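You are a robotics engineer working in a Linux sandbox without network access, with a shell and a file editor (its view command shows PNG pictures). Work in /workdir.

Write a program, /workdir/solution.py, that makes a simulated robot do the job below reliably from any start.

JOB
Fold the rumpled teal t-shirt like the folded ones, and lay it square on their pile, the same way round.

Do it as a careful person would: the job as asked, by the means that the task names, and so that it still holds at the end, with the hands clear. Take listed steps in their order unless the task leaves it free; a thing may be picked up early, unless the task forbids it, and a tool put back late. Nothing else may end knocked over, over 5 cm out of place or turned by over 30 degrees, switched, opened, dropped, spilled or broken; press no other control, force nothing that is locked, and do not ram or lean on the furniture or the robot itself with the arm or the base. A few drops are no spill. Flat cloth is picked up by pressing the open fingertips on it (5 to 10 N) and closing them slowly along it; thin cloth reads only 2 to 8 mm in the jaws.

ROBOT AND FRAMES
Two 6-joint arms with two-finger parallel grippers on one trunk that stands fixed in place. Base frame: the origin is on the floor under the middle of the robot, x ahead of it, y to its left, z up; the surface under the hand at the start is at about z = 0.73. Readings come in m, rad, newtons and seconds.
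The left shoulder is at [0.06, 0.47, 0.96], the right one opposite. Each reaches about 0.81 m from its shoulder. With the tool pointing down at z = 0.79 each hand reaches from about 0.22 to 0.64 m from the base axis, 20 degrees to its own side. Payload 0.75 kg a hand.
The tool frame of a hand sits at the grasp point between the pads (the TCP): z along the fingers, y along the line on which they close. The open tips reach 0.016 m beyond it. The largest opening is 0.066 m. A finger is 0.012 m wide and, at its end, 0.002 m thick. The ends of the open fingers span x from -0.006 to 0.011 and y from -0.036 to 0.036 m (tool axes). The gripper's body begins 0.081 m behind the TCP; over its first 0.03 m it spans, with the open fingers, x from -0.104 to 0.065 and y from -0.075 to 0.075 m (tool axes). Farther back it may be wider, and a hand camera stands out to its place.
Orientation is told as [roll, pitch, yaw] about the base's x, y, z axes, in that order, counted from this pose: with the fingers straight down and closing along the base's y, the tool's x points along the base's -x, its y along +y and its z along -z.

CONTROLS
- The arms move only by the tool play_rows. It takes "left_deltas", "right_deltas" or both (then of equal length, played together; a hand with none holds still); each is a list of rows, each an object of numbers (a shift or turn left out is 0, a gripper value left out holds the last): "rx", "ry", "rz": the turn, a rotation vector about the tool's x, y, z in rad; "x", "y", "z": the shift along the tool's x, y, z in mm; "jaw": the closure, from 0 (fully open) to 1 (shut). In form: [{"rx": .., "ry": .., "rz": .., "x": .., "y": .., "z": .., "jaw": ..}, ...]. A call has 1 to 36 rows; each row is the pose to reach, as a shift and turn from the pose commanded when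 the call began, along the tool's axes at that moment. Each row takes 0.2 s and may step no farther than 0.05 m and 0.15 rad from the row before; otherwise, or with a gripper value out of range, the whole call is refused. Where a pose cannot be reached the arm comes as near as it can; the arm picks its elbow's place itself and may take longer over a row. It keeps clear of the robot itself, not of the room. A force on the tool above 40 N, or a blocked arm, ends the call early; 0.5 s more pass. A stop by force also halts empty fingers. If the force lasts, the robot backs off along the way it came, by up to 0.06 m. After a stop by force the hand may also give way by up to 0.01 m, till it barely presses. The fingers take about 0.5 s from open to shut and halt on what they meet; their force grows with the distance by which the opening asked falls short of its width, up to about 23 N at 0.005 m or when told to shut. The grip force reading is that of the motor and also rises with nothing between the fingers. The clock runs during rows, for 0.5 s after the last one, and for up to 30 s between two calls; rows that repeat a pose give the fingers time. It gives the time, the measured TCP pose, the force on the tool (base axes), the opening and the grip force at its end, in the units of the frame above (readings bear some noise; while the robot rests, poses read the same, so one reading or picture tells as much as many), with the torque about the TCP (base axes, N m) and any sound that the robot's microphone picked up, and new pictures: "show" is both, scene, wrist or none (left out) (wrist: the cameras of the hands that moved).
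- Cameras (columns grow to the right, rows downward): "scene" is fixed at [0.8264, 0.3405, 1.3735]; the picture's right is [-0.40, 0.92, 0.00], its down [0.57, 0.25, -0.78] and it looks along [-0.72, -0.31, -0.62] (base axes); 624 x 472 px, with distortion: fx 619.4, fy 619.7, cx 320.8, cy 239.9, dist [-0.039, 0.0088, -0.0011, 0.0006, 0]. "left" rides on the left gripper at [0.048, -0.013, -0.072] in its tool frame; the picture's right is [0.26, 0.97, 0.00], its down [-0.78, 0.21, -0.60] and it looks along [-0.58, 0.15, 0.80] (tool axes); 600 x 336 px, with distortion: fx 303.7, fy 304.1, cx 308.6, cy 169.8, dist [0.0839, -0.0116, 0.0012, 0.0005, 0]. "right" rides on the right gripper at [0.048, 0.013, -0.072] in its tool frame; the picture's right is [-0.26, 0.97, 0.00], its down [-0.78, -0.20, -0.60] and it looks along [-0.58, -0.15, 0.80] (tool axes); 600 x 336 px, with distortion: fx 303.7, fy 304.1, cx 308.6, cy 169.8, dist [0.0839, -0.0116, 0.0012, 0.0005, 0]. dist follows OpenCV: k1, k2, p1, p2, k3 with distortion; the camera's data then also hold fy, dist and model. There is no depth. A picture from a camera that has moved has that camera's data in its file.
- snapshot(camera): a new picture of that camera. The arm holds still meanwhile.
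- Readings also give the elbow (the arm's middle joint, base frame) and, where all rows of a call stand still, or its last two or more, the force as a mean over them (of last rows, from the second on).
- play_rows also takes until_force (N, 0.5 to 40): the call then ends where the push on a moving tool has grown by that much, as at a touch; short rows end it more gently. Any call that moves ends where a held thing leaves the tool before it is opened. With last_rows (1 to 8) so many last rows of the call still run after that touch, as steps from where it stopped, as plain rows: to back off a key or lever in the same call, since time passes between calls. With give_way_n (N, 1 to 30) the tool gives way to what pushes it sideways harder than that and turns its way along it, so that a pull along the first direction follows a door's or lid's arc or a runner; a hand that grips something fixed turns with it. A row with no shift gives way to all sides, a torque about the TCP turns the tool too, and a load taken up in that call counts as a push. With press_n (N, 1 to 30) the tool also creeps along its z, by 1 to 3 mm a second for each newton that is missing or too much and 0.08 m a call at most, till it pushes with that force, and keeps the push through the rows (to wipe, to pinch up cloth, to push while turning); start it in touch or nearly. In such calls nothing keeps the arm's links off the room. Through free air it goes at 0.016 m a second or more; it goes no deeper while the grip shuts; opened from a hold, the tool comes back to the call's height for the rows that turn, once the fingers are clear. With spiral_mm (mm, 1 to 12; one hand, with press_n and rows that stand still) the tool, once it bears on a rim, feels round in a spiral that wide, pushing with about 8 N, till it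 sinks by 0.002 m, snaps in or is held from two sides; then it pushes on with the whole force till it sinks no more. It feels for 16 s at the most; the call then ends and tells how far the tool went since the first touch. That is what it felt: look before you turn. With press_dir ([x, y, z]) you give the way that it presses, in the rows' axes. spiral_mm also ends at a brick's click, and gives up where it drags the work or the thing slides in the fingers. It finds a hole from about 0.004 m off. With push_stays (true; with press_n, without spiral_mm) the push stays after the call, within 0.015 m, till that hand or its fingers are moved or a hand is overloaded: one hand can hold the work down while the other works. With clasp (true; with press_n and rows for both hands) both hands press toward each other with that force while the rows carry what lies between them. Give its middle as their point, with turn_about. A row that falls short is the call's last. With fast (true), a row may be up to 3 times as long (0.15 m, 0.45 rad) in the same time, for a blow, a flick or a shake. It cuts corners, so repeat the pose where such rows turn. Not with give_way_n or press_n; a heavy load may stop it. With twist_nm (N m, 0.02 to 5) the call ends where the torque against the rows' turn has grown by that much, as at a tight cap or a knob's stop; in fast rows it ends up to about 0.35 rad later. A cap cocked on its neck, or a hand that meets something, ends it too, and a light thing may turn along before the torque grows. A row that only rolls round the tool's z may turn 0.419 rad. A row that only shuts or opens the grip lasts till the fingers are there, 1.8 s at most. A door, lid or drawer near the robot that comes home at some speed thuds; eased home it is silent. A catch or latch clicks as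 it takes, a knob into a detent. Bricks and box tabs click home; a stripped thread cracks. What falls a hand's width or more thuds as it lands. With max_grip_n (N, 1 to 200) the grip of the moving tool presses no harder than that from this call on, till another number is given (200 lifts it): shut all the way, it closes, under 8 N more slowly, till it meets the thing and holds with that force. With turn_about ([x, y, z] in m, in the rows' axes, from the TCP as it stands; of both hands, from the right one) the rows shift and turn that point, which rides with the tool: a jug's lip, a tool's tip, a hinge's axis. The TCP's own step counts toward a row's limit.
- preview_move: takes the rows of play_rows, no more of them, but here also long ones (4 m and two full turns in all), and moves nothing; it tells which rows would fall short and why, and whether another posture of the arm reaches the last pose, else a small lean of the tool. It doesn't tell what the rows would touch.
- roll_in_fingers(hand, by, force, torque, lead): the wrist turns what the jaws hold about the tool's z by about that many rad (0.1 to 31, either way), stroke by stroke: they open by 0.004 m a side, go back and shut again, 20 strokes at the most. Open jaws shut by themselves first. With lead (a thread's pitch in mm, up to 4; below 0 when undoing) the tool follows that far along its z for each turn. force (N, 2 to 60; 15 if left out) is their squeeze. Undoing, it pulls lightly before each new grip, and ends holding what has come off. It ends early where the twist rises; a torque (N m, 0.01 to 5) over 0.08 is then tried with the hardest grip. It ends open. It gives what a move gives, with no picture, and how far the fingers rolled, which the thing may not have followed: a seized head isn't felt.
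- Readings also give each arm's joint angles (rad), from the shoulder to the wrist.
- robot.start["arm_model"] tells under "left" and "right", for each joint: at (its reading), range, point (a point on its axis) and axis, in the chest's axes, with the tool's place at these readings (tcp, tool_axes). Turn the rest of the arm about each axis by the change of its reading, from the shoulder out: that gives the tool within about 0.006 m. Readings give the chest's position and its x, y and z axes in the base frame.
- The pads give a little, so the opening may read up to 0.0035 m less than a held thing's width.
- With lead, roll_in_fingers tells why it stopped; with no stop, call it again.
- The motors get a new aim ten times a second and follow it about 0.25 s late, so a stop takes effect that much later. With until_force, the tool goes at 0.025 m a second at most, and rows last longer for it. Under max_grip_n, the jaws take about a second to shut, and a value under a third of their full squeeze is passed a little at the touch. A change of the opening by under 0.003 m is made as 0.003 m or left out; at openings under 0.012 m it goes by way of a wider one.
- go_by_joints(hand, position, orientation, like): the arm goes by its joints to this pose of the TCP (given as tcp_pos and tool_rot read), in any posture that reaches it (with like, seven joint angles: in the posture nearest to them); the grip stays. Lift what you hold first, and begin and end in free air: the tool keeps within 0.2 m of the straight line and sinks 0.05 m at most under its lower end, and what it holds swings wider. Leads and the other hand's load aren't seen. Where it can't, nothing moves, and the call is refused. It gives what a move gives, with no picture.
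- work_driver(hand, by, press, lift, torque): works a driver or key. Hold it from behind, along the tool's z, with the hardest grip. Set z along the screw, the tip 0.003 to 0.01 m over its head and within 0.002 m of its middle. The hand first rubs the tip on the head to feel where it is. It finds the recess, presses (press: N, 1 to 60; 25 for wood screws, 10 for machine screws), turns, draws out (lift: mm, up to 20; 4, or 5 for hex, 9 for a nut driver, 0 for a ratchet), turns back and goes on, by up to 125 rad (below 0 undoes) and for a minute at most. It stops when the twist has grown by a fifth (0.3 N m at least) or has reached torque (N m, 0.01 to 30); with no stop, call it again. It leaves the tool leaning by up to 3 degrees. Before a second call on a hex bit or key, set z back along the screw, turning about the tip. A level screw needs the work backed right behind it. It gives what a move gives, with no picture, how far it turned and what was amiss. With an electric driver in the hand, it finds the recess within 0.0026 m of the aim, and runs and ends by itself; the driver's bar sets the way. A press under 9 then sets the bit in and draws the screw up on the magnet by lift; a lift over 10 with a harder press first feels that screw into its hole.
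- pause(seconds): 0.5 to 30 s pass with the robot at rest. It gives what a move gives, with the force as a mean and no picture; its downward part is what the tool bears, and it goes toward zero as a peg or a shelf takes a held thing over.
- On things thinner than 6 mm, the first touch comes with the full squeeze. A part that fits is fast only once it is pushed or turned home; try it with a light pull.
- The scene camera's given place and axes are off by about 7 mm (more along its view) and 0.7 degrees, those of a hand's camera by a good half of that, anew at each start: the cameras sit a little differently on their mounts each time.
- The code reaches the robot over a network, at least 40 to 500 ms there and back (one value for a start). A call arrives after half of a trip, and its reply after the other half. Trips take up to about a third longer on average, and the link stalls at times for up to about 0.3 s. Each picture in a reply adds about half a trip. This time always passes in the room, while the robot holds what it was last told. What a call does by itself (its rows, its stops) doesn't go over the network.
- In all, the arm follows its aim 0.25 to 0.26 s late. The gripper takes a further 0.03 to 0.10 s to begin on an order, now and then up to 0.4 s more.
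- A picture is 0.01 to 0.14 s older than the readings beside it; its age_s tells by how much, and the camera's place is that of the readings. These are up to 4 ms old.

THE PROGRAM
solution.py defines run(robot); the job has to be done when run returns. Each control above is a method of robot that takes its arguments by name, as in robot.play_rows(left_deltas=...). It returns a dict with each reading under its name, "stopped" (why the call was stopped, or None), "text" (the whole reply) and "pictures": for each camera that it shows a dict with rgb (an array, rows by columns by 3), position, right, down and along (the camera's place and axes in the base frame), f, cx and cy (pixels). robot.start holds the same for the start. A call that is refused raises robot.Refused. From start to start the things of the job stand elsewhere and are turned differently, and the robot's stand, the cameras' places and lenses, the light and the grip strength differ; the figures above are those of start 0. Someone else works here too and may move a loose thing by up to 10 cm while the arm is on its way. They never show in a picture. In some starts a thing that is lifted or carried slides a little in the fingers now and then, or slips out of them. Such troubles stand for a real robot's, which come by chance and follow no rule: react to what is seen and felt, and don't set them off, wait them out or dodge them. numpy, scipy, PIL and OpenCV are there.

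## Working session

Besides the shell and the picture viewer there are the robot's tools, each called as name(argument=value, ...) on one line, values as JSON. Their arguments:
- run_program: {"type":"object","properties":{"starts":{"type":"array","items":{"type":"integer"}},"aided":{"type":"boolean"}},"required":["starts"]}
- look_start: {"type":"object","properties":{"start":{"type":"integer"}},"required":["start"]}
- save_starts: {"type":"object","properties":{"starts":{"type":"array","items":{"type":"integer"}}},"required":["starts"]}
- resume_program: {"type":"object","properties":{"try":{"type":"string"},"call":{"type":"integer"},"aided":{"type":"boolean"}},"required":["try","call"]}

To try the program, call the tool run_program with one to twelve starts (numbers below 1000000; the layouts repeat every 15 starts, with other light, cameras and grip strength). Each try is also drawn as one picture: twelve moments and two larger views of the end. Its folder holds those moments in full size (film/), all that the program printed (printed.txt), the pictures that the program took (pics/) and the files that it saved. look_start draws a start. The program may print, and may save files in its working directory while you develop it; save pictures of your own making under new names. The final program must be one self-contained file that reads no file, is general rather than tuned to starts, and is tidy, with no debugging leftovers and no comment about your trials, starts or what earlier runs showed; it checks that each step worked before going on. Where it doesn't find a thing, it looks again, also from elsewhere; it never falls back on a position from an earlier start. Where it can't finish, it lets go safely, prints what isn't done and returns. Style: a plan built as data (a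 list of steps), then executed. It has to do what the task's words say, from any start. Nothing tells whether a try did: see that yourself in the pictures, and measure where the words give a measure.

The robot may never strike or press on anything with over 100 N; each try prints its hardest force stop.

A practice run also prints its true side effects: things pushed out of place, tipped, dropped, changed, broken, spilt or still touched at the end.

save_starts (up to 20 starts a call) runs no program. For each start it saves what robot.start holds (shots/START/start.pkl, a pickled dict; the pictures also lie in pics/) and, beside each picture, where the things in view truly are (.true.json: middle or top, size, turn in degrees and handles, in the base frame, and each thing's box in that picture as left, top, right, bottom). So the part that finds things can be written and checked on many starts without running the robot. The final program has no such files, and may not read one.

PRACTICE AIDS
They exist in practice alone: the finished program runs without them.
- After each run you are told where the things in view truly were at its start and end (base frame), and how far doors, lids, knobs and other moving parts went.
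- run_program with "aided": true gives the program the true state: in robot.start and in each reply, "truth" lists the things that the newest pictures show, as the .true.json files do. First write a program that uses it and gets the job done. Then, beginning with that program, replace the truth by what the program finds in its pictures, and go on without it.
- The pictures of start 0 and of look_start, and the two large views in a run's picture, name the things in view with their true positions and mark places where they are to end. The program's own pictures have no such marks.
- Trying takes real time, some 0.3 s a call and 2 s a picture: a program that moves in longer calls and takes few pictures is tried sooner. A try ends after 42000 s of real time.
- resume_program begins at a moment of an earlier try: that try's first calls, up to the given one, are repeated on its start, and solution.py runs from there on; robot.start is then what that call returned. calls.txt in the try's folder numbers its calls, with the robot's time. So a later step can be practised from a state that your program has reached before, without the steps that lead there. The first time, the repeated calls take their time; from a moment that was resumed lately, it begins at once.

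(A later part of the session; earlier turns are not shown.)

```bash
cd /workdir; cat src/p4_plan.py
```

```text
# ---------------------------------------------------------------- choosing poses

# Postures for looking, the same for both hands but mirrored: x, y, z, yaw, pitch, roll.
OVERVIEWS = [(0.48, 0.14, 1.15, 0.6, -0.6, -0.6), (0.4, 0.3, 1.2, 0.4, -0.4, -0.4), (0.28, 0.29, 1.2, 0.7, -0.7, -0.3)]
SURVEY = [(0.3, 0.27, 1.15, 1.8, -0.8, -0.5), (0.53, 0.24, 1.05, 1.8, -0.8, 0.5), (0.38, 0.15, 1.25, 0.8, -0.5, -0.6),
          *OVERVIEWS, (0.41, 0.13, 0.98, -0.5, -0.4, -0.6), (0.5, 0.2, 0.98, -1.0, -0.3, 0.5),
          (0.57, 0.25, 0.98, -2.3, -0.1, 0.4), (0.54, 0.13, 0.98, -2.7, -0.2, 0.3), (0.54, 0.29, 0.98, -2.6, 0.1, 0.0),
          (0.37, 0.13, 1.25, -2.7, -0.9, 0.5), (0.29, 0.22, 1.15, 2.4, -0.8, -0.6)]


def posture(arm, x, y, z, yaw, pitch, roll):
    return Pose(np.array([x, y * arm.side, z]), tool_axes(yaw * arm.side, pitch, roll * arm.side))


def vantage(sample, points, z, earlier):
    """A pose from which the camera of a sample view sees these points whole, sharply and from a new side."""
    arm, random = sample.arm, np.random.default_rng(len(earlier))
    yaw, pitch, roll, distance, across, down = random.uniform(
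        (-np.pi, -1.0, -0.7, 0.25, -0.25, -0.25), (np.pi, 0.6, 0.7, 0.6, 0.25, 0.05), (30000, 6)).T
    axes = tool_axes(yaw, pitch, roll)
    camera = axes @ sample.mount.axes
    sight = np.einsum("nij,nj->ni", camera, at(across + 1j * down, 1.0))
    origin = at(points.mean(), z) - distance[:, None] * sight
    position = origin - axes @ sample.mount.position
    free = np.pad(~arm.fingers[1:-1, 1:-1], 1).astype(np.uint8)
    margin = cv2.remap(cv2.distanceTransform(free, cv2.DIST_L2, 3),
                       sample.pixels_of((at(points, z) - origin[:, None]) @ camera), None, cv2.INTER_NEAREST)
    slant = flat(sight) / -sight[:, 2]
    cost = (arm.strain(position, axes, 0.88) + excess((0.97 - position[:, 2]) / 0.02) + excess((position[:, 0] - 0.72) / 0.03)
            + excess(-position[:, 1] * arm.side / 0.03) + excess((18 - margin) / 6).sum(1)
            + 5 * distance + np.abs(slant) ** 2 + 0.03 * ((arm.solve(position, axes)[0] - arm.angles) ** 2).sum(1))
    for view in earlier:
        ray = at(points.mean(), z) - view.camera().position
        cost += 4 * np.exp(-np.abs(slant - flat(ray) / -ray[2]) ** 2 / 0.4 ** 2)
    return Pose(position[cost.argmin()], axes[cost.argmin()])


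# Fingertips with cloth between them: their middle and height, the line from the right hand to the left,
# how far apart they are, and how far the fingers had best lean ahead, square to that line.
Hold = namedtuple("Hold", "middle z line span lean", defaults=(0.0, 0.0))


def tip_of(arm, hold):
    return at(hold.middle + arm.side * hold.line * hold.span / 2, hold.z)


def pinches(first, second, z=TABLE_Z):
    """The two ways of taking a pair of points, one with each hand."""
    return [Hold((first + second) / 2, z, sign * unit(first - second), np.abs(first - second)) for sign in (1, -1)]


class Leans:
    """Attitudes that a hand may take on a line of cloth, and how awkward it is to pinch in each.

    The fingers close across the line, and in the pinch their tips are level. `care` tells how much twisting
    the cloth matters, `stride` how far a joint may turn from one hold to the next.
    """

    def __init__(self, yaws, pitches, rolls, care, stride):
        self.care, self.stride = care, stride
        yaw, pitch, roll = (part.ravel() for part in np.meshgrid(yaws, pitches, rolls))
        self.axes = tool_axes(yaw, pitch, roll)
        self.ahead = np.arctan2(-self.axes[:, 1, 2], -self.axes[:, 2, 2])
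        self.awkward = care * yaw ** 2 + pitch ** 2 + excess((np.abs(pitch) - 0.6) / 0.1)
        self.pinching = np.flatnonzero(np.isclose(roll, 0) & (np.abs(pitch) < 0.8) & (care * yaw ** 2 < 2.5))


def fan(most, count):
    return np.linspace(-most, most, count)


ROUGH = Leans([0.0], fan(0.9, 13), fan(1.4, 9), 6, 3.0)
WRY = Leans(fan(0.6, 5), fan(0.75, 11), [0.0], 6, 3.0)
FINE = Leans(fan(0.9, 13), fan(0.9, 13), fan(1.5, 21), 6, 1.2)
LOOSE = Leans(fan(1.5, 13), fan(0.9, 13), fan(1.5, 11), 0.4, 1.5)
ALOFT = Leans(fan(0.3, 3), fan(0.75, 7), fan(1.2, 9), 6, 3.0)


def crowding(arm, hold, axes):
    """Grows from 0 as the gripper's body nears the plane halfway to the other hand."""
    span = np.asarray(hold.span)[..., None]
    inward = -arm.side * flat(gripper_body(-FINGERTIP * axes[..., 2], axes)) / np.asarray(hold.line)[..., None, None]
    return (span > 0) * excess((inward.real.max(-1) + 0.014 - span / 2) / 0.005)


def route(arm, holds, leans, pile):
    """How hard it is to pinch at the first hold and go through the others, and the hand's axes at each.

    The fields of the holds may be arrays, to weigh many moves at once.
    """
    totals, attitudes, pinching = [], [], leans.pinching
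    twist = leans.care * (1 - leans.axes[pinching, 0] @ leans.axes[:, 0].T)
    for facing in (1, -1):
        total, chosen, angles = 0, [], []
        for hold in holds:
            axes = ((tool_axes(np.angle(facing * hold.line)) @ FINGERS_DOWN)[..., None, :, :]
                    @ (leans.axes if chosen else leans.axes[pinching]))
            tip = tip_of(arm, hold)[..., None, :]
            cost = 3 * arm.strain(tip - FINGERTIP * axes[..., 2], axes, pile=pile) + 3 * crowding(arm, hold, axes)
            if chosen:
                cost = (cost + 0.25 * (facing * leans.ahead - np.asarray(hold.lean)[..., None]) ** 2)[..., None, :] + twist
                axes = np.take_along_axis(axes, cost.argmin(-1)[..., None, None], -3)
                total = total + cost.min(-1)
            else:
                total = cost + leans.awkward[pinching]
            chosen.append(axes)
            angles.append(arm.solve(tip - FINGERTIP * axes[..., 2], axes)[0])
        totals.append(total + 10 * excess(np.abs(np.diff(angles, axis=0)) - leans.stride).sum((0, -1)))
        attitudes.append(np.stack(chosen, -3))
    totals, attitudes = np.concatenate(totals, -1), np.concatenate(attitudes, -4)
    return totals.min(-1), np.take_along_axis(attitudes, totals.argmin(-1)[..., None, None, None, None], -4)[..., 0, :, :, :]


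def crossing(hold):
    """Grows from 0 as the hands cross over."""
    return excess((-hold.line.imag - 0.2) / 0.15)


def effort(arms, holds, leans=ROUGH, pile=None):
    """A rough measure of how hard these moves are."""
    return sum(route(arm, holds, leans, pile)[0] for arm in arms) + (len(arms) > 1) * crossing(holds[0])


def stretch(arms, holds):
    """A still rougher measure: it grows from 0 as the holds get too far from the shoulders."""
    return sum(excess((np.linalg.norm(tip_of(arm, hold) - arm.shoulder, axis=-1) - 0.72) / 0.03) for hold in holds for arm in arms)


def gap(poses):
    """The least distance between the middle lines of the two arms."""
    lines = []
    for arm, pose in poses.items():
        joints = arm.links(arm.solve(*pose)[0])[0]
        lines.append(np.r_[np.linspace(joints[2], joints[4], 7), np.linspace(joints[4], pose.position, 5)])
    return np.linalg.norm(lines[0][:, None] - lines[1], axis=-1).min() if len(lines) > 1 else np.inf


# How hard a move is, the poses of the hands at each hold, the number of the hold at which the cloth hangs before
# it is laid down, and what else speaks against the move.
Move = namedtuple("Move", "effort holds poses hang drawback", defaults=(0, 0.0))


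def cheapest(moves):
    return min(moves, key=lambda move: move.effort + move.drawback)


def plan_move(arms, lift, lay, leans=FINE, pile=None):
    holds = lift + lay
    cost, poses = 0, [{} for _ in holds]
    for arm in arms:
        own, attitudes = route(arm, holds, leans, pile)
        for hold, axes, stop in zip(holds, attitudes, poses):
            stop[arm] = Pose(tip_of(arm, hold) - FINGERTIP * axes[:, 2], axes)
        cost += own
    return Move(cost + sum(excess((0.135 - gap(stop)) / 0.01) for stop in poses), holds, poses, len(lift))


def swing_between(first, last):
    """The angle from one line of the hands to another, the way round that does not cross the arms."""
    return np.angle(last / 1j) - np.angle(first / 1j)


def lifting(pinch, hang, clear):
    """Holds that take the cloth from the pinch straight up by `clear` and then round to where it hangs."""
    swing = swing_between(pinch.line, hang.line)
    count = max(3, int(np.ceil(abs(swing) / 0.45)))
    return [pinch] + [Hold(pinch.middle + share * (hang.middle - pinch.middle),
                           pinch.z + max(np.sqrt(share) * (hang.z - pinch.z), clear), pinch.line * np.exp(1j * share * swing),
                           pinch.span + share * (hang.span - pinch.span), share * hang.lean)
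                      for share in np.arange(count) / count]


# How cloth is laid down by dragging it: the span of the hands; their way, as distance still to go and
# height; the outline that the cloth will have, as distance behind the hands + i * place along their line;
# and how far it is first lifted straight up.
Drape = namedtuple("Drape", "span way outline clear", defaults=(0.06,))


def drape_holds(drape, middle, line, trail, floor=TABLE_Z):
    return [Hold(middle - 1j * line * trail * behind, floor + height, line, drape.span, 0.5 * trail)
            for behind, height in drape.way]


def cramp(room, points):
    """Grows from 0 as cloth at these points nears the bounds of the room."""
    margin = ROOM_GRID.sample(room, points)
    return (excess((0.015 - margin) / 0.012) + 0.15 * excess(1 - margin / 0.06)).sum(0)


def plan_drape(arms, room, pinch, drape, trail, afterwards, leans=FINE):
    """The best move that takes the cloth at the pinch and lays it down again within the room.

    The cloth comes to lie ahead of the hands' line if `trail` is 1 and behind it if -1. `afterwards` tells how
    hard the next step would be, given a function that places points of the drape's outline on the table.
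    """
    middles = ROOM_GRID.points[::5, ::5][room[::5, ::5] > 0]
    middles, lines = (part.ravel() for part in np.meshgrid(middles, 1j * np.exp(1j * np.radians(np.arange(-96, 97, 8)))))

    def place(local, part=slice(None)):
        return middles[part] + lines[part] * (local.imag - 1j * trail * local.real)

    cost = cramp(room, place(drape.outline[:, None])) + 0.3 * swing_between(pinch.line, lines) ** 2
    far = stretch(arms, drape_holds(drape, middles, lines, trail))
    best = np.argsort(cost + far)[:4000]
    middles, lines, cost, far = middles[best], lines[best], cost[best], far[best]
    cost = cost + np.concatenate([afterwards(partial(place, part=slice(k, k + 500))) for k in range(0, len(cost), 500)])
    best = np.argsort(cost + far)[:500]
    middles, lines, cost = middles[best], lines[best], cost[best]
    holds = drape_holds(drape, middles, lines, trail)
    rough = cost + effort(arms, [holds[-1] if leans is LOOSE else pinch._replace(line=pinch.line + 0 * lines)] + holds,
                          ROUGH)
    moves = []
    for k in np.argsort(rough)[:8]:
        holds = drape_holds(drape, middles[k], lines[k], trail)
        moves.append(plan_move(arms, lifting(pinch, holds[0], drape.clear), holds, leans)._replace(drawback=cost[k]))
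    return cheapest(moves)


# The board is dragged outward by a fingertip on its rim, where a slip does no harm, and pushed inward by an edge.
# For each: how far beyond the edge and how high it is touched, the run-up, the downward force, the way per row, the
# bearings from straight inward, how well the board follows along the edge, and how readily it turns (see `strokes`).
Touch = namedtuple("Touch", "margin z run_up force step bearings follows turns")
PUSH_CONE = 0.5
DRAG = Touch(-0.014, BOARD_Z, 0.0, 12, 0.028, np.pi + fan(1.65, 25), 0.93, (28, 19))
PUSH = Touch(0.002, TABLE_Z, 0.011, 5, 0.016, fan(PUSH_CONE, 9), 0.75, (32, 12))
# How far from its corners the board is touched, and how far from its middle its friction acts.
CORNER_GAP, GYRATION = 0.025, 0.14
# A finger on the rim leans away from the shirts by at least this slope; tilted too far, its tip has no hold.
RIM_LEAN, MOST_TILT = 0.38, 0.68


def strokes(touch, outward):
    """Straight slides by one edge of the board, in the board's frame.

    For each: where the fingertip is set down and where it ends, the way to the shirts, how the board shifts and
    turns, and what speaks against it. A stroke across the edge turns the board the more, the nearer to a corner
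    it acts; a stroke along the edge turns it less.
    """
    depth, extent = (BOARD_WIDTH / 2, BOARD_LENGTH / 2) if outward.imag else (BOARD_LENGTH / 2, BOARD_WIDTH / 2)
    places, lengths, bearings = (part.ravel() for part in np.meshgrid(
        fan(extent - CORNER_GAP, 7), np.linspace(0.02, 0.16, 9), touch.bearings))
    spots, ways, frame = places + 1j * (depth + touch.margin), -1j * np.exp(1j * bearings), -1j * outward
    followed, slants = lengths * (touch.follows * ways.real + 1j * ways.imag), 1
    for _ in range(4):
        step = followed / slants / 4
        slants = slants * np.exp(1j * (touch.turns[0] * spots.real * step.imag - touch.turns[1] * spots.imag * step.real))
    glancing = (touch is PUSH) * excess((np.abs(bearings - np.angle(slants)) - PUSH_CONE) / 0.12)
    return np.array([frame * (spots - touch.run_up * ways), frame * (spots + (lengths + 0.012) * ways), -outward + 0 * spots,
                     frame * (spots * (1 - slants) + followed), slants, glancing])


def slide_length(board, goal, side):
    """About how far the board has to be slid, by the rim on one side, to come to a goal; turning it may take a detour."""
    slant = np.angle(goal.collar / board.collar)
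    shift = (goal.middle - board.middle) / (board.collar * np.exp(0.5j * slant))
    twist = GYRATION ** 2 * slant + side * shift.real * BOARD_WIDTH / 3
    return np.hypot(shift.real, np.maximum(np.abs(shift.imag), np.abs(twist) / (BOARD_LENGTH / 2 - CORNER_GAP)))


def rim_attitudes(inwards, count):
    """Attitudes for the shut fingers at the rim, the shirts lying toward `inwards`; how awkward each is, and the
    way up from there. The fingers had best turn their flat side to the shirts."""
    axes = tool_axes(*(part.ravel() for part in np.meshgrid(
        np.linspace(-np.pi, np.pi, 2 * count - 2, endpoint=False), fan(MOST_TILT, count), fan(MOST_TILT, count))))
    lean = (flat(axes[..., 2]) / inwards[:, None]).real.min(0) / -axes[:, 2, 2]
    axes = axes[(lean > RIM_LEAN) & (-axes[:, 2, 2] > np.cos(MOST_TILT))]
    return axes, 12 * (1 + axes[:, 2, 2]) + 6 * (flat(axes[..., 0]) / inwards[0]).real ** 2, 0.11 * UP - 0.06 * axes[..., 2]


class RimReach:
    """Maps of how hard it is for each hand to touch the rim, one for each way that the shirts may lie from there."""

    GRID, WAYS = Grid(0.17 - 0.65j, 0.9 + 0.25j, 0.03), 18

    def __init__(self, arms):
        self.maps = np.zeros((len(arms), self.WAYS + 1, *self.GRID.shape))
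        for k, inward in enumerate(np.exp(1j * np.linspace(-np.pi, np.pi, self.WAYS + 1))):
            axes, awkward, lift = rim_attitudes(np.array([inward]), 7)
            down = at(self.GRID.points, BOARD_Z)[..., None, :] - FINGERTIP * axes[..., 2]
            for own, arm in zip(self.maps, arms):
                own[k] = np.sqrt((3 * arm.strain(down, axes) + arm.strain(down + lift, axes) + awkward / 2).min(-1))

    def effort(self, points, inwards):
        """How hard it is for the better hand to go from one point of the rim to another."""
        index = (points - self.GRID.low) / self.GRID.cell
        where = np.broadcast_arrays((np.angle(inwards) / np.pi + 1) * self.WAYS / 2, index.real, index.imag)
        return np.min([(map_coordinates(own, where, order=1, mode="nearest") ** 2).sum(0) for own in self.maps], 0)


# Where the fingertip is set down and where it ends, the way to the shirts at each, how it touches, and where the board then lies.
Slide = namedtuple("Slide", "points inwards touch board")


def first_slide(reach, board, goal, gain, side, hindrance):
    """Search for the fewest straight slides that bring the board close to a goal.

    Returns the first of them, or None if the board is close enough. Getting there is worth at least `gain` slides.
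    `hindrance` tells what speaks against places of the board and of the fingertip.
    """
    def distance(boards):
        return (np.abs(boards.middle - goal.middle) / 0.012) ** 2 + (np.angle(boards.collar / goal.collar) / 0.13) ** 2

    def miss(boards):
        return distance(boards) * max(1, gain / (distance(board) + 0.5))

    drags = strokes(DRAG, 1j * side)
    downs, ups, inward, shifts, slants, glancing = np.hstack([drags] + [strokes(PUSH, edge) for edge in (1j * side, 1, -1)])
    boards, costs, best, slides, firsts = some(board, [0]), np.zeros(1), (miss(board) - 1, None), None, None
    for _ in range(8):
        before, stroke = np.divmod(np.arange(len(costs) * len(shifts)), len(shifts))
        starts = some(boards, before)
        ends = starts._replace(middle=starts.middle + starts.collar * shifts[stroke], collar=starts.collar * slants[stroke])
        points = starts.middle + starts.collar * np.array([downs[stroke], ups[stroke]])
        inwards = inward[stroke] * np.array([starts.collar, ends.collar])
        to_go = slide_length(ends, goal, side)
        costs = costs[before] + 0.5 + 4 * to_go + 0.4 * reach.effort(points, inwards) + hindrance(ends, points) + glancing[stroke].real
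        slides, firsts = (slides, firsts[before]) if slides else ((points, inwards, ends), stroke)
        totals = costs + miss(ends)
        if totals.min() < best[0]:
            best = (totals.min(), firsts[totals.argmin()])
        order = np.argsort(costs + 12 * to_go)
        cells = np.round(ends.middle[order] / 0.025) + 100 * np.round(np.angle(ends.collar[order]) / 0.1)
        kept = order[np.sort(np.unique(cells, return_index=True)[1])[:40]]
        boards, costs, firsts = some(ends, kept), costs[kept], firsts[kept]
        if costs.min() > best[0]:
            break
    (points, inwards, ends), first = slides, best[1]
    if first is None:
        return None
    return Slide(points[:, first], inwards[:, first], DRAG if first < drags.shape[1] else PUSH, some(ends, first))


def poking(arm, slide):
    """A move in one attitude: down with the shut fingers on the slide's first point, along to its last, and up again."""
    axes, awkward, lift = rim_attitudes(slide.inwards, 19)
    ends = np.array([(-0.006, 0.0, FINGERTIP), (0.011, 0.0, FINGERTIP)]) @ np.swapaxes(axes, -1, -2)
    end = np.take_along_axis(ends, ends[..., 2].argmin(-1)[:, None, None], 1)[:, 0]
    way = at(np.linspace(*slide.points, 4), slide.touch.z)[:, None] - end
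    pressed = way[[0, -1]] - 0.02 * UP
    way = np.r_[way[:1] + lift, way, way[-1:] + lift]
    angles = arm.solve(way, axes)[0]
    cost = (arm.strain(way, axes).sum(0) + arm.strain(pressed, axes, 0.0).sum(0) + awkward
            + 0.02 * ((angles[0] - arm.angles) ** 2).sum(1) + 10 * excess(np.abs(np.diff(angles, axis=0)) - 1).sum((0, 2)))
    best = cost.argmin()
    return Move(cost[best], slide.points, [{arm: Pose(position, axes[best])} for position in way[[0, 1, -2, -1], best]])
```

```bash
cd /workdir; cat src/p3_find.py
```

```text
# ---------------------------------------------------------------- finding things

ROOM_GRID = Grid(0.05 - 0.9j, 1.2 + 0.7j, 0.004)
CLOTH_GRID = Grid(0.08 - 0.7j, 1.0 + 0.6j, 0.002)
CLOTH_Z = TABLE_Z + 0.005

# The small t-shirt as it lies flat.
HEM_WIDTH, SHIRT_LENGTH, NECK_TO_PRINT, NECK_DEPTH, SHOULDER_DROP = 0.318, 0.43, 0.146, 0.052, 0.02

# The board under the pile.
BOARD_WIDTH, BOARD_LENGTH, BOARD_Z = 0.21, 0.25, TABLE_Z + 0.008

# A folded shirt, or the board under it: its middle, the direction of its collar, its size and the height of its top.
Folded = namedtuple("Folded", "middle collar width length top")


def some(folded, index):
    """Picks from a Folded that holds many places at once."""
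    return folded._replace(middle=np.ravel(folded.middle)[index], collar=np.ravel(folded.collar)[index])


def carried(folded, before, after):
    """Where one thing comes to lie when it moves along with another."""
    slant = after.collar / before.collar
    return folded._replace(middle=after.middle + slant * (folded.middle - before.middle), collar=slant * folded.collar)


def corners_of(folded):
    return folded.middle + folded.collar * (np.array([1, 1, -1, -1]) * folded.length
                                            + np.array([1j, -1j, -1j, 1j]) * folded.width) / 2


def beyond(folded, points):
    """How far these points lie outside a folded shirt's box."""
    local = (points - folded.middle) / folded.collar
    return np.maximum(np.abs(local.real) - folded.length / 2, np.abs(local.imag) - folded.width / 2)


def mosaic(views, grid, z, *kinds):
    """Blend of the views' layers on a plane, the nearest and steepest counting most; and the views per cell."""
    total, weights, count = 0, 0, 0
    for view in views:
        seen, *layers = view.chart(grid, z, *(getattr(view, kind) for kind in kinds))
        weight = seen * (0.002 / view.footprint(grid.points)) ** 3
        total, weights, count = total + weight * np.array(layers), weights + weight, count + seen
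    return (*(total / (weights + 1e-9)), count)


def find_table(views):
    """How far each cell of ROOM_GRID lies inside the table's edge.

    The table is where the views' grain agrees, and the wood of the same colour that adjoins it.
    """
    textures = np.array([grain(view)[0] for view in views])
    pairs = np.abs(textures).sum(0) ** 2 - (textures ** 2).sum(0)
    agreement = blur(textures.sum(0) ** 2 - (textures ** 2).sum(0), 6) / (blur(pairs, 6) + 1)
    sure = morph(GRAIN_GRID.sample(np.pad(agreement[2:-2, 2:-2], 2), ROOM_GRID.points) > 0.65, cv2.MORPH_OPEN, 6)
    sure = filled(outline_of(morph(sure, cv2.MORPH_ERODE, 3)), ROOM_GRID.shape)
    if sure.sum() * ROOM_GRID.cell ** 2 < 0.06:
        return None
    wood, blueness, count = mosaic(views, ROOM_GRID, TABLE_Z, "wood", "blueness")
    alike = (wood > 0.7) & (count >= 2) & (blueness < np.median(blueness[sure & (wood > 0.7)]) + 0.11)
    _, patches = cv2.connectedComponents(morph(alike | sure, cv2.MORPH_OPEN, 6).astype(np.uint8))
    hull = cv2.convexHull(outline_of(patches == np.bincount(patches[sure]).argmax()))
    box = filled(cv2.boxPoints(cv2.minAreaRect(hull)).round().astype(np.int32)[:, None], ROOM_GRID.shape)
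    return ROOM_GRID.depth(filled(hull, ROOM_GRID.shape) | morph(box, cv2.MORPH_OPEN, 28))


def far_edges(table):
    """The edges of the table that face away from the robot."""
    corners = ROOM_GRID.place_of(cv2.boxPoints(cv2.minAreaRect(outline_of(table > 0)))[:, None])
    middles = (corners + np.roll(corners, 1)) / 2
    return [Wall(point, outward) for point, outward in zip(middles, unit(middles - corners.mean())) if outward.real > 0.3]


def spot_pile(views, table):
    """Roughly where the pile's top shirt lies."""
    orange, _ = mosaic(views, ROOM_GRID, TABLE_Z + 0.04, "orange")
    contour = outline_of(morph((orange > 0.5) & (table > -0.08), cv2.MORPH_OPEN, 6))
    if contour is None or cv2.contourArea(contour) * ROOM_GRID.cell ** 2 < 0.01:
        return None
    return ROOM_GRID.points[filled(contour, ROOM_GRID.shape)].mean()


def evenly(points):
    """An outline anticlockwise, smoothed, with a point every 2 mm."""
    if np.sum(points.conj() * np.roll(points, -1)).imag < 0:
        points = points[::-1]
    points = sum(np.roll(points, k) for k in (-1, 0, 1)) / 3
    arc = np.r_[0, np.cumsum(np.abs(np.roll(points, -1) - points))]
    return np.interp(np.arange(0, arc[-1], 0.002), arc, np.r_[points, points[:1]])


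def fit_rectangle(points):
    """Middle, long direction, width and length of the box that most of an outline follows."""
    ways = np.exp(1j * np.radians(np.arange(0, 180, 0.5)))
    local = points * ways.conj()[:, None]
    low, high = (np.percentile([local.real, local.imag], share, axis=2) for share in (8, 92))
    size = high - low
    off = np.minimum(np.abs([local.real, local.imag] - low[..., None]), np.abs([local.real, local.imag] - high[..., None]))
    best = np.argmin(np.where(size[0] >= size[1], np.minimum(off.min(0) ** 2, 0.008 ** 2).sum(1), np.inf))
    return complex(*(low + high)[:, best] / 2) * ways[best], ways[best], size[1, best], size[0, best]


def find_pile(views, near, collar=None):
    """The pile's top shirt, from views that see it from different sides; `collar` is its rough way, if known."""
    grid = Grid(near - 0.22 - 0.22j, near + 0.22 + 0.22j, 0.002)

    def agreement(z):
        charts = [view.chart(grid, z, view.orange) for view in views]
        count, hits = sum(seen for seen, _ in charts), sum(seen * orange for seen, orange in charts)
        return ((hits > count - 0.5) & (count >= 2)).sum() / (((hits > 0.5) & (count >= 2)).sum() + 1)

    z = max(TABLE_Z + np.arange(0.01, 0.12, 0.004), key=agreement)
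    orange, shade, count = mosaic(views, grid, z, "orange", "shade")
    mask = morph(orange > 0.6, cv2.MORPH_OPEN, 2)
    contour = outline_of(mask)
    if contour is None or len(contour) < 200 or (grid.sample(count, grid.place_of(contour)) < 1).mean() > 0.03:
        return None
    outline = evenly(grid.place_of(contour))
    middle, way, width, length = fit_rectangle(outline)
    inside = morph(mask, cv2.MORPH_ERODE, 3)
    lines = np.abs(blur(shade, 0.8) - blur(shade, 2.5))
    local = (grid.points - middle) / way
    ends = [lines[inside & (np.abs(local.imag) < 0.06) & (np.abs(sign * local.real - length / 2 + 0.035) < 0.03)].mean()
            for sign in (1, -1)]
    if not (0.12 < width < length < 0.3 and (collar or max(ends) > 1.3 * min(ends))):
        return None
    way *= np.sign((way / collar).real if collar else ends[0] - ends[1])
    along = ((outline - middle) / way).real
    return Folded(middle + way * (along.max() - length / 2) / 2, way, width, along.max() + length / 2, z + 0.011)


def find_board(views, pile):
    """The board under a pile, by the edges of its paler wood; None unless a side and an end show."""
    grid = Grid(pile.middle - 0.24 - 0.24j, pile.middle + 0.24 + 0.24j, 0.002)
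    rises, count = 0, 0
    for view in views:
        seen, pale, cloth = view.chart(grid, BOARD_Z, view.shade + view.blueness, view.orange | view.teal)
        bare = morph(seen & (cloth < 0.5), cv2.MORPH_ERODE, 1)
        down, across = np.gradient(blur(pale, 0.8))
        rises, count = rises + bare * (down + 1j * across) / np.hypot(np.hypot(down, across), 0.04), count + bare
    rises = rises / (count + 0.5)
    corners = corners_of(Folded(0, 1, BOARD_WIDTH, BOARD_LENGTH, BOARD_Z))
    edges, inwards = np.linspace(corners, np.roll(corners, 1), 32)[1:-1], 1j * unit(np.roll(corners, 1) - corners)
    middles = Grid(pile.middle - 0.056 - 0.056j, pile.middle + 0.056 + 0.056j, 0.002).points.ravel()
    fits = []
    for collar in pile.collar * np.exp(1j * np.radians(np.arange(-20, 21))):
        support = (grid.sample(rises, middles[:, None, None] + collar * edges) / (collar * inwards)).real.mean(1)
        best = np.argmax(support.sum(1))
        fits.append((support[best], Folded(middles[best], collar, BOARD_WIDTH, BOARD_LENGTH, BOARD_Z)))
    support, board = max(fits, key=lambda fit: fit[0].sum())
    return board if min(support[::2].max(), support[1::2].max()) > 0.2 else None


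class Cloth:
    """The teal shirt as it lies: its outline, and the print if that shows."""

    def __init__(self, views, z=CLOTH_Z):
        grid, self.z = CLOTH_GRID, z
        teal, yellow, shade, count = mosaic(views, grid, z, "teal", "yellow", "shade")
        body = morph(teal > 0.7, cv2.MORPH_OPEN, 1)
        emblem = (yellow > 0.5) & morph(body, cv2.MORPH_CLOSE, 22)
        contour = outline_of(morph(body | emblem | (teal + yellow > 0.7) & morph(emblem, cv2.MORPH_DILATE, 2),
                                   cv2.MORPH_CLOSE, 1))
        self.mask = filled(contour, grid.shape)
        self.area = self.mask.sum() * grid.cell ** 2
        self.whole = self.area > 0.008 and (count[morph(self.mask, cv2.MORPH_DILATE, 3)] == 0).sum() < 25
        if self.area == 0:
            return
        self.middle = grid.points[self.mask].mean()
        self.depth = grid.depth(self.mask)
        self.outline = evenly(grid.place_of(contour))
        self.plain = plain = morph(self.mask & ~morph(emblem, cv2.MORPH_DILATE, 2), cv2.MORPH_ERODE, 2)
        self.creases = plain * (blur(shade * plain, 3) / (blur(plain, 3) + 1e-3)
                                - blur(shade * plain, 0.7) / (blur(plain, 0.7) + 1e-3))
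        disc = morph(emblem & self.mask, cv2.MORPH_OPEN, 8)
        self.emblem = grid.points[disc].mean() if disc.sum() * grid.cell ** 2 > 0.0012 else None

    def inside(self, points):
        return CLOTH_GRID.sample(self.depth, points)

    def has_moved(self, views):
        """Whether these views show bare table where the cloth lay."""
        wood, yellow, _ = mosaic(views, CLOTH_GRID, self.z, "wood", "yellow")
        return morph((wood > 0.8) & (yellow < 0.2) & (self.depth > 0.01) & self.plain, cv2.MORPH_OPEN, 3).sum() > 80

    def tips(self, inset):
        """Two points just inside the ends of the cloth's longest extent."""
        spans = np.abs(self.outline[:, None] - self.outline)
        cells = CLOTH_GRID.points[self.mask]
        return [tip + inset * unit(cells[np.abs(cells - tip) < 0.04].mean() - tip)
                for tip in self.outline[list(np.unravel_index(spans.argmax(), spans.shape))]]

    def corners(self, span=15):
        """Indices of the outline's outward corners, and the angles it turns by there."""
        line = self.outline
        bend = np.angle((np.roll(line, -span) - line) / (line - np.roll(line, span)))
        peak = np.max([np.roll(bend, k) for k in range(-span // 2, span // 2 + 1)], 0)
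        found = np.flatnonzero((bend == peak) & (bend > 0.7))
        return found, bend[found]

    def hem(self):
        """The stretch of the outline, corner to corner, that is the hem; None if it does not show."""
        line, best = self.outline, (1.0, None)
        corners, _ = self.corners()
        for first in corners:
            for last in corners:
                edge = np.roll(line, -first)[:(last - first) % len(line) + 1]
                chord = edge[-1] - edge[0]
                if not -0.045 < abs(chord) - HEM_WIDTH < 0.03:
                    continue
                way = unit(chord)
                bow = np.abs(((edge - edge[0]) / way).imag).max()
                behind = edge[0] + chord * np.linspace(0.1, 0.9, 17)[:, None] + 1j * way * np.linspace(0.025, 0.12, 8)
                sides = [np.roll(line, -index)[step * 25] - line[index] for index, step in ((first, -1), (last, 1))]
                skew = max(abs(np.angle(side / (1j * way))) for side in sides)
                stitches = CLOTH_GRID.sample(self.creases, edge[10:-10, None] + 1j * way * np.arange(0.012, 0.03, 0.001))
                doubt = (((abs(chord) - HEM_WIDTH) / 0.06) ** 2 + (bow / 0.04) ** 2 + (skew / 0.9) ** 2
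                         + 5 * (self.inside(behind) < 0).mean() + 0.5 * (stitches.mean(0).max() < 0.008))
                if doubt < best[0]:
                    best = (doubt, edge)
        return best[1]

    def reach(self, points, way, limit=0.4):
        """How far the cloth goes on from each of these points in one direction."""
        steps = np.arange(0, limit, 0.001)
        outside = self.inside(np.asarray(points)[..., None] + np.asarray(way)[..., None] * steps) < 0
        return np.where(outside.any(-1), steps[outside.argmax(-1)], limit)

    def ends(self, way, offset, inset):
        """The points just inside the ends of a halved shirt, on a line beside its print, at which it has all layers."""
        start, depth = self.emblem + 1j * way * offset, self.reach(self.emblem, -way)
        below, above = self.reach(start, np.array([-way, way]))
        below = np.clip(below, depth - 0.01, depth + 0.01)
        above = min(above, NECK_TO_PRINT - SHOULDER_DROP, SHIRT_LENGTH + 0.01 - NECK_TO_PRINT - depth - below)
        return start + way * np.array([inset - below, above - inset])

    def fold_ends(self, way, side, inset):
        """Two points just inside the fold on one side of the shirt, near its ends."""
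        ends = self.ends(way, side * 0.06, inset + 0.004) - 0.04j * side * way
        return ends + 1j * side * way * (self.reach(ends + way * np.array([0.01, -0.02]), 1j * side * way) - 0.018)

    def folded(self, collar):
        """The shirt's box where it lies folded with the print on top and the collar roughly this way, else None."""
        middle, way, width, length = fit_rectangle(self.outline)
        if self.emblem is None or length > 0.3 or self.area < 0.8 * width * length:
            return None
        way = max((way * 1j ** k for k in range(4)), key=lambda way: ((middle - self.emblem + 0.06 * collar) / way).real)
        local = (self.outline - middle) / way
        crest, neck = np.percentile(local.real, 8), local.real[np.abs(local.imag) < 0.07].max()
        right, left = np.percentile(local.imag, (8, 92))
        return Folded(middle + way * complex(crest + neck, right + left) / 2, way, left - right, neck - crest, self.z)

    def neck(self, way):
        """The middle of the neck opening, from the collar's seam that curves roughly this way from the print."""
        rise, aside, tilt, curve = (part.ravel() for part in np.meshgrid(
            np.arange(-0.024, 0.017, 0.002), np.arange(-0.05, 0.0505, 0.002), np.linspace(-0.36, 0.36, 7), (13, 17, 21)))
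        across, axis = np.linspace(-0.046, 0.046, 31)[:, None], way * np.exp(1j * tilt)
        lowest = self.emblem + way * (NECK_TO_PRINT - NECK_DEPTH + rise + 1j * aside)
        seam = np.clip(CLOTH_GRID.sample(self.creases, lowest + axis * (curve * across ** 2 + 1j * across)), -0.03, 0.06)
        best = np.argmax(seam.mean(0) - 3 * aside ** 2 - 0.03 * tilt ** 2)
        return lowest[best] + way * self.reach(lowest[best] + 1j * way * np.linspace(-0.065, 0.065, 27), way, 0.075).max()

    def front(self, length):
        """The shirt's frame where it lies face up, spread out and about so long, else None."""
        if self.emblem is None:
            return None
        ways = np.exp(1j * np.radians(np.arange(0, 360, 2.0)))[:, None]
        starts = self.emblem + 1j * ways * np.linspace(-0.05, 0.05, 11)
        above, below = self.reach(starts, ways), self.reach(starts, -ways)
        misfit = np.abs(above - NECK_TO_PRINT).mean(1) + np.abs(below - length + NECK_TO_PRINT).mean(1) + 3 * below.std(1)
        if misfit.min() > 0.08:
            return None
        front = Front(self, self.neck(ways[misfit.argmin(), 0]), ways[misfit.argmin(), 0])
        return front if -0.04 < front.length - length < 0.03 and min(map(front.half_width, (1, -1))) > 0.125 else None


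class Front:
    """A shirt lying face up, whole or halved. Its frame has the lower edge at 0, x toward the neck and y to the left."""

    def __init__(self, cloth, neck, way):
        across = np.linspace(-0.11, 0.11, 23)
        for _ in range(3):
            depths = NECK_TO_PRINT + cloth.reach(neck + way * (1j * across - NECK_TO_PRINT), -way)
            slant, self.length = np.polyfit(across, depths, 1)
            way = way * unit(1 + 1j * slant)
        self.cloth, self.neck, self.way, self.bow = cloth, neck, way, np.abs(depths - self.length).max()

    def place(self, local):
        return self.neck + self.way * (local - self.length)

    def half_width(self, side):
        """How far one side lies from the neck's line, just below the sleeve."""
        rows = self.length - np.linspace(0.185, 0.21, 6)
        return np.median(self.cloth.reach(self.place(np.maximum(rows, 0.02)), side * 1j * self.way))
```

```bash
cd /workdir; cat src/p1_arm.py
```

```text
"""Fold the teal t-shirt like the ones on the pile and lay it square on top of them.

The arms are first calibrated against the grain of the table. The shirt is shaken out, laid flat by
its hem and halved; its sides are folded under as it is laid on the pile. That takes both hands, so
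the pile is drawn within their reach on its board and slid back afterwards. After every step the
robot looks at the shirt and goes on from the furthest step of PLAN whose result it sees.

Points on the table are complex numbers x + iy in the base frame; a direction is one of length 1.
"""
from collections import namedtuple
from functools import cached_property, partial, reduce
from itertools import islice

import cv2
import numpy as np
from scipy.ndimage import map_coordinates
from scipy.spatial.transform import Rotation

TABLE_Z = 0.73
UP = np.array([0.0, 0.0, 1.0])


class Setback(Exception):
    """A step did not work out."""


class OutOfReach(Setback):
    """A step cannot be done where the shirt lies now."""


# ---------------------------------------------------------------- geometry

def at(point, z):
    point = np.asarray(point)
    return np.stack(np.broadcast_arrays(point.real, point.imag, z), -1).astype(float)


def flat(position):
    return position[..., 0] + 1j * position[..., 1]


def unit(vector):
    return vector / (np.abs(vector) + 1e-12)


def turn(vector):
    return Rotation.from_rotvec(vector).as_matrix()


def turn_between(first, second):
    """The rotation vector, in the axes of `first`, that leads to `second`."""
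    return Rotation.from_matrix(first.T @ second).as_rotvec()


def excess(value):
    return np.maximum(value, 0.0) ** 2


FINGERS_DOWN = np.diag([-1.0, 1.0, -1.0])


def tool_axes(yaw, pitch=0.0, roll=0.0):
    """The hand's camera faces `yaw`; the fingers lean ahead by `pitch` and to the left by `roll`."""
    angles = np.stack(np.broadcast_arrays(yaw, -np.asarray(pitch), roll), -1)
    matrices = Rotation.from_euler("ZYX", angles.reshape(-1, 3)).as_matrix()
    return matrices.reshape(angles.shape[:-1] + (3, 3)) @ FINGERS_DOWN


# ---------------------------------------------------------------- arms

ELBOW = np.array([0.0596, 0.0, 0.3])
UPPER_ARM, ELBOW_OFFSET = np.linalg.norm(ELBOW), np.arctan2(ELBOW[0], ELBOW[2])
FOREARM, HAND, FINGERTIP, JAW_SPAN = 0.3, 0.2, 0.016, 0.066
WRIST_REACH, FULL_STRETCH = 0.58, 0.598
STAND_FRONT, STAND_TOP = 0.175, 0.85
GRIPPER_BODY = np.array([(x, side * y, z) for side in (1, -1) for x, y, z in (
    (0.068, 0.03, -0.081), (0.03, 0.075, -0.081), (-0.03, 0.075, -0.081), (-0.104, 0.03, -0.081),
    (-0.118, 0.02, -0.12), (0.07, 0.02, -0.12), (0.0, 0.055, -0.04), (0.0, 0.04, -HAND))])
# Expected size of an arm's errors: joint offsets, shift and tilt of its base, shift and turn of its camera.
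ERROR_SIZES = np.array([0.01, 0.01, 0.012, 0.04, 0.04, 0.07] + [0.004, 0.004, 0.012, 0.004, 0.004]
                       + [0.004] * 3 + [0.007] * 3)
ARM_ERRORS = 11

Pose = namedtuple("Pose", "position axes")


class Wall(namedtuple("Wall", "point outward")):
    """An edge of the table beyond which other furniture may stand."""

    def beyond(self, points):
        return ((points - self.point) / self.outward).real


def gripper_body(position, axes):
    return position[..., None, :] + GRIPPER_BODY @ np.swapaxes(axes, -1, -2)


class Arm:
    """Kinematics of one arm, and the difference between where it reads and where it truly is."""

    def __init__(self, name, side):
        self.name, self.side = name, side
        self.shoulder = np.array([0.06, 0.47 * side, 0.96])
        self.errors = np.zeros(len(ERROR_SIZES))
        self.opening, self.walls = JAW_SPAN, []
        self.read = self.angles = self.width = self.command = self.goal = self.trim = self.fingers = None

    def take_reading(self, reply):
        axes = Rotation.from_euler("xyz", reply[f"{self.name}_tool_rot"]).as_matrix() @ FINGERS_DOWN
        self.read = Pose(np.array(reply[f"{self.name}_tcp_pos"]), axes)
        self.angles = np.delete(reply[f"{self.name}_joint angles"], 2)
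        self.angles[[0, 3, 5]] *= -self.side
        self.width = reply[f"{self.name}_gripper_width"]

    def stay(self):
        """Take the place where the hand has come to rest as the one commanded."""
        self.command, self.goal, self.trim = self.read, self.pose(), np.zeros(3)

    def settle(self):
        """From now on make up for how far the hand rests from its goal; False if that is too far."""
        miss = self.goal.position - self.pose().position
        close = np.linalg.norm(miss) < 0.035
        self.trim = self.trim + close * miss
        return close

    def links(self, angles):
        """A point on each joint's axis, that axis, and the pose of the tool."""
        position, axes, points, hinges = self.shoulder, np.eye(3), [], []
        for angle, hinge, link in zip(angles, np.eye(3)[[2, 1, 1, 2, 1, 2]],
                                      (0 * UP, ELBOW, FOREARM * UP, 0 * UP, 0 * UP, HAND * UP)):
            points.append(position)
            hinges.append(axes @ hinge)
            axes = axes @ turn(angle * hinge)
            position = position + axes @ link
        return np.array(points), np.array(hinges), Pose(position, axes)

    def solve(self, position, axes):
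        """Joint angles for any number of poses, and the distance of the wrist from the shoulder."""
        wrist = position - HAND * axes[..., 2] - self.shoulder
        distance = np.linalg.norm(wrist, axis=-1)
        swing = np.angle(flat(wrist))
        bend = np.arccos(np.clip((distance ** 2 - UPPER_ARM ** 2 - FOREARM ** 2) / (2 * UPPER_ARM * FOREARM), -1, 1))
        lean = np.arctan2(np.abs(flat(wrist)), wrist[..., 2]) - np.angle(UPPER_ARM + FOREARM * np.exp(1j * bend))
        out = np.exp(1j * swing)
        forearm = np.stack([at(out * np.cos(lean + bend), -np.sin(lean + bend)), at(1j * out, 0.0),
                            at(out * np.sin(lean + bend), np.cos(lean + bend))], -2)
        hand = forearm @ axes
        return np.stack([swing, lean - ELBOW_OFFSET, bend + ELBOW_OFFSET,
                         np.arctan2(hand[..., 1, 2], hand[..., 0, 2]), np.arccos(np.clip(hand[..., 2, 2], -1, 1)),
                         np.arctan2(hand[..., 2, 1], -hand[..., 2, 0])], -1), distance

    def strain(self, position, axes, floor=TABLE_Z, pile=None):
        """Grows from 0 as a pose nears the arm's limits or the gripper nears the floor, the pile, the stand or a wall."""
        angles, distance = self.solve(position, axes)
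        body = gripper_body(position, axes)
        if pile:
            floor = np.where(beyond(pile, flat(body).T).T < 0.02, pile.top - 0.005, floor)
        off_stand = np.minimum(np.maximum(body[..., 0] - STAND_FRONT, body[..., 2] - STAND_TOP).min(-1),
                               np.maximum(position[..., 0] - STAND_FRONT - 0.01, position[..., 2] - STAND_TOP))
        berth = np.interp(body[..., 2], (0.97, 1.0, 1.15, 1.25), (0.065, 0.0, 0.0, -0.3))
        walls = sum(excess((berth + wall.beyond(flat(body))).max(-1) / 0.012) for wall in self.walls)
        return (walls + excess((distance - WRIST_REACH) / 0.015) + excess((np.abs(angles[..., 0]) - 1.6) / 0.2)
                + excess((angles[..., 1] - 1.12) / 0.07)
                + excess((angles[..., 2] - 2.9) / 0.12) + excess((np.abs(angles[..., 3]) - 2.0) / 0.4)
                + excess((angles[..., 4] - 2.0) / 0.12) + excess((0.45 - angles[..., 4]) / 0.2)
                + excess((np.abs(angles[..., 5]) - 2.8) / 0.15)
                + excess((floor + 0.03 - body[..., 2]).max(-1) / 0.012) + excess((0.037 - off_stand) / 0.01))

    def error_slope(self, angles, point):
        """How each of the errors shifts and turns something that rides on the hand at this point."""
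        points, hinges, tool = self.links(angles)
        eye, zero = np.eye(3), np.zeros((3, 3))
        tilt = np.cross(eye[:2], point - at(0.4, TABLE_Z)).T
        return np.block([[np.cross(hinges, point - points).T, eye, tilt, tool.axes, zero],
                         [hinges.T, zero, eye[:, :2], zero, tool.axes]])

    def corrected(self, pose, angles, sign):
        twist = sign * self.error_slope(angles, pose.position)[:, :ARM_ERRORS] @ self.errors[:ARM_ERRORS]
        return Pose(pose.position + twist[:3], turn(twist[3:]) @ pose.axes)

    def pose(self):
        """Where the tool truly is."""
        return self.corrected(self.read, self.angles, 1)

    def aim(self, pose):
        """The pose to command so that the tool truly comes to this one, as far as the arm is long enough."""
        position, axes = self.corrected(pose, self.solve(*pose)[0], -1)
        wrist = position + self.trim - HAND * axes[:, 2] - self.shoulder
        return Pose(position + self.trim - wrist * max(1 - FULL_STRETCH / np.linalg.norm(wrist), 0.0), axes)


# ---------------------------------------------------------------- motion

ROW_SHIFT, ROW_TURN, ROWS_PER_CALL, FAST_PACE = 0.045, 0.135, 36, 3

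# Where the hands go next ({arm: Pose}), how wide they open on the way, and in how many rows at least.
Way = namedtuple("Way", "poses opening rows", defaults=(None, 1))


def rows_needed(first, second):
    return max(np.linalg.norm(second.position - first.position) / ROW_SHIFT,
               np.linalg.norm(turn_between(first.axes, second.axes)) / ROW_TURN)


def straight(arm, start, end, share):
    return Pose(start.position + share * (end.position - start.position),
                start.axes @ turn(share * turn_between(start.axes, end.axes)))


def by_joints(arm, start, end, share):
    """Between two poses in free air; the hand does not dip on the way."""
    first, last = arm.solve(*start)[0], arm.solve(*end)[0]
    position, axes = arm.links(first + share * (last - first))[2]
    lowest = min(start.position[2] + share * (end.position[2] - start.position[2]), 1.0)
    return Pose(position + max(lowest - position[2], 0.0) * UP, axes)


class Body:
    """Moves both arms through true poses and keeps their readings."""

    def __init__(self, robot):
        self.robot = robot
        self.arms = self.left, self.right = Arm("left", 1), Arm("right", -1)
        self.reply = robot.start
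        for arm in self.arms:
            arm.take_reading(robot.start)
            arm.stay()

    def move(self, *ways, between=straight, show=None, **options):
        """Go through the ways; returns why the robot stopped early, or None."""
        arms = [arm for arm in self.arms if any(arm in way.poses for way in ways)]
        paths = {arm: [(arm.goal, arm.opening)] for arm in arms}
        pace = FAST_PACE if options.get("fast") else 1
        for way in ways:
            ends = {arm: (paths[arm][-1][0], way.poses.get(arm) or paths[arm][-1][0]) for arm in arms}
            samples = [[between(arm, *ends[arm], k / 8) for k in range(9)] for arm in arms]
            count = max(way.rows, int(np.ceil(8 / pace * max(rows_needed(*pair) for poses in samples
                                                             for pair in zip(poses, poses[1:])))))
            for arm in arms:
                before = paths[arm][-1][1]
                after = way.opening if way.opening is not None and arm in way.poses else before
                paths[arm] += [(between(arm, *ends[arm], k / count), before + (after - before) * k / count)
                               for k in range(1, count + 1)]
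        return self.play({arm: path[1:] for arm, path in paths.items()}, pace, show, **options)

    def play(self, paths, pace, show, **options):
        length = len(next(iter(paths.values())))
        for first in range(0, length, ROWS_PER_CALL):
            call = dict(options)
            if show and first + ROWS_PER_CALL >= length:
                call["show"] = show
            for arm, path in paths.items():
                call[f"{arm.name}_deltas"] = self.rows(arm, path[first:first + ROWS_PER_CALL], pace)
            self.reply = self.robot.play_rows(**call)
            for arm in self.arms:
                arm.take_reading(self.reply)
            short = [arm for arm in paths if any(key.startswith(f"{arm.name} hand out") for key in self.reply)]
            behind = max(np.linalg.norm(arm.read.position - arm.command.position) for arm in paths) > 0.04
            stopped = self.reply["stopped"] or ("a hand fell short" if short and behind else None)
            for arm in paths if stopped else short:
                arm.stay()
            if stopped:
                return stopped
        return None

    @staticmethod
    def rows(arm, path, pace):
        origin, rows = arm.command, []
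        for arm.goal, arm.opening in path:
            aim = arm.aim(arm.goal)
            arm.command = straight(arm, arm.command, aim, 1 / max(rows_needed(arm.command, aim) / (1.08 * pace), 1))
            numbers = [*1000 * origin.axes.T @ (arm.command.position - origin.position),
                       *turn_between(origin.axes, arm.command.axes), np.clip(1 - arm.opening / JAW_SPAN, 0, 1)]
            rows.append(dict(zip(("x", "y", "z", "rx", "ry", "rz", "jaw"), map(float, numbers))))
        return rows

    def views(self):
        """The hand cameras' pictures of the last reply."""
        pictures = self.reply.get("pictures") or {}
        return [View(arm, pictures[arm.name]) for arm in self.arms if arm.name in pictures]
```

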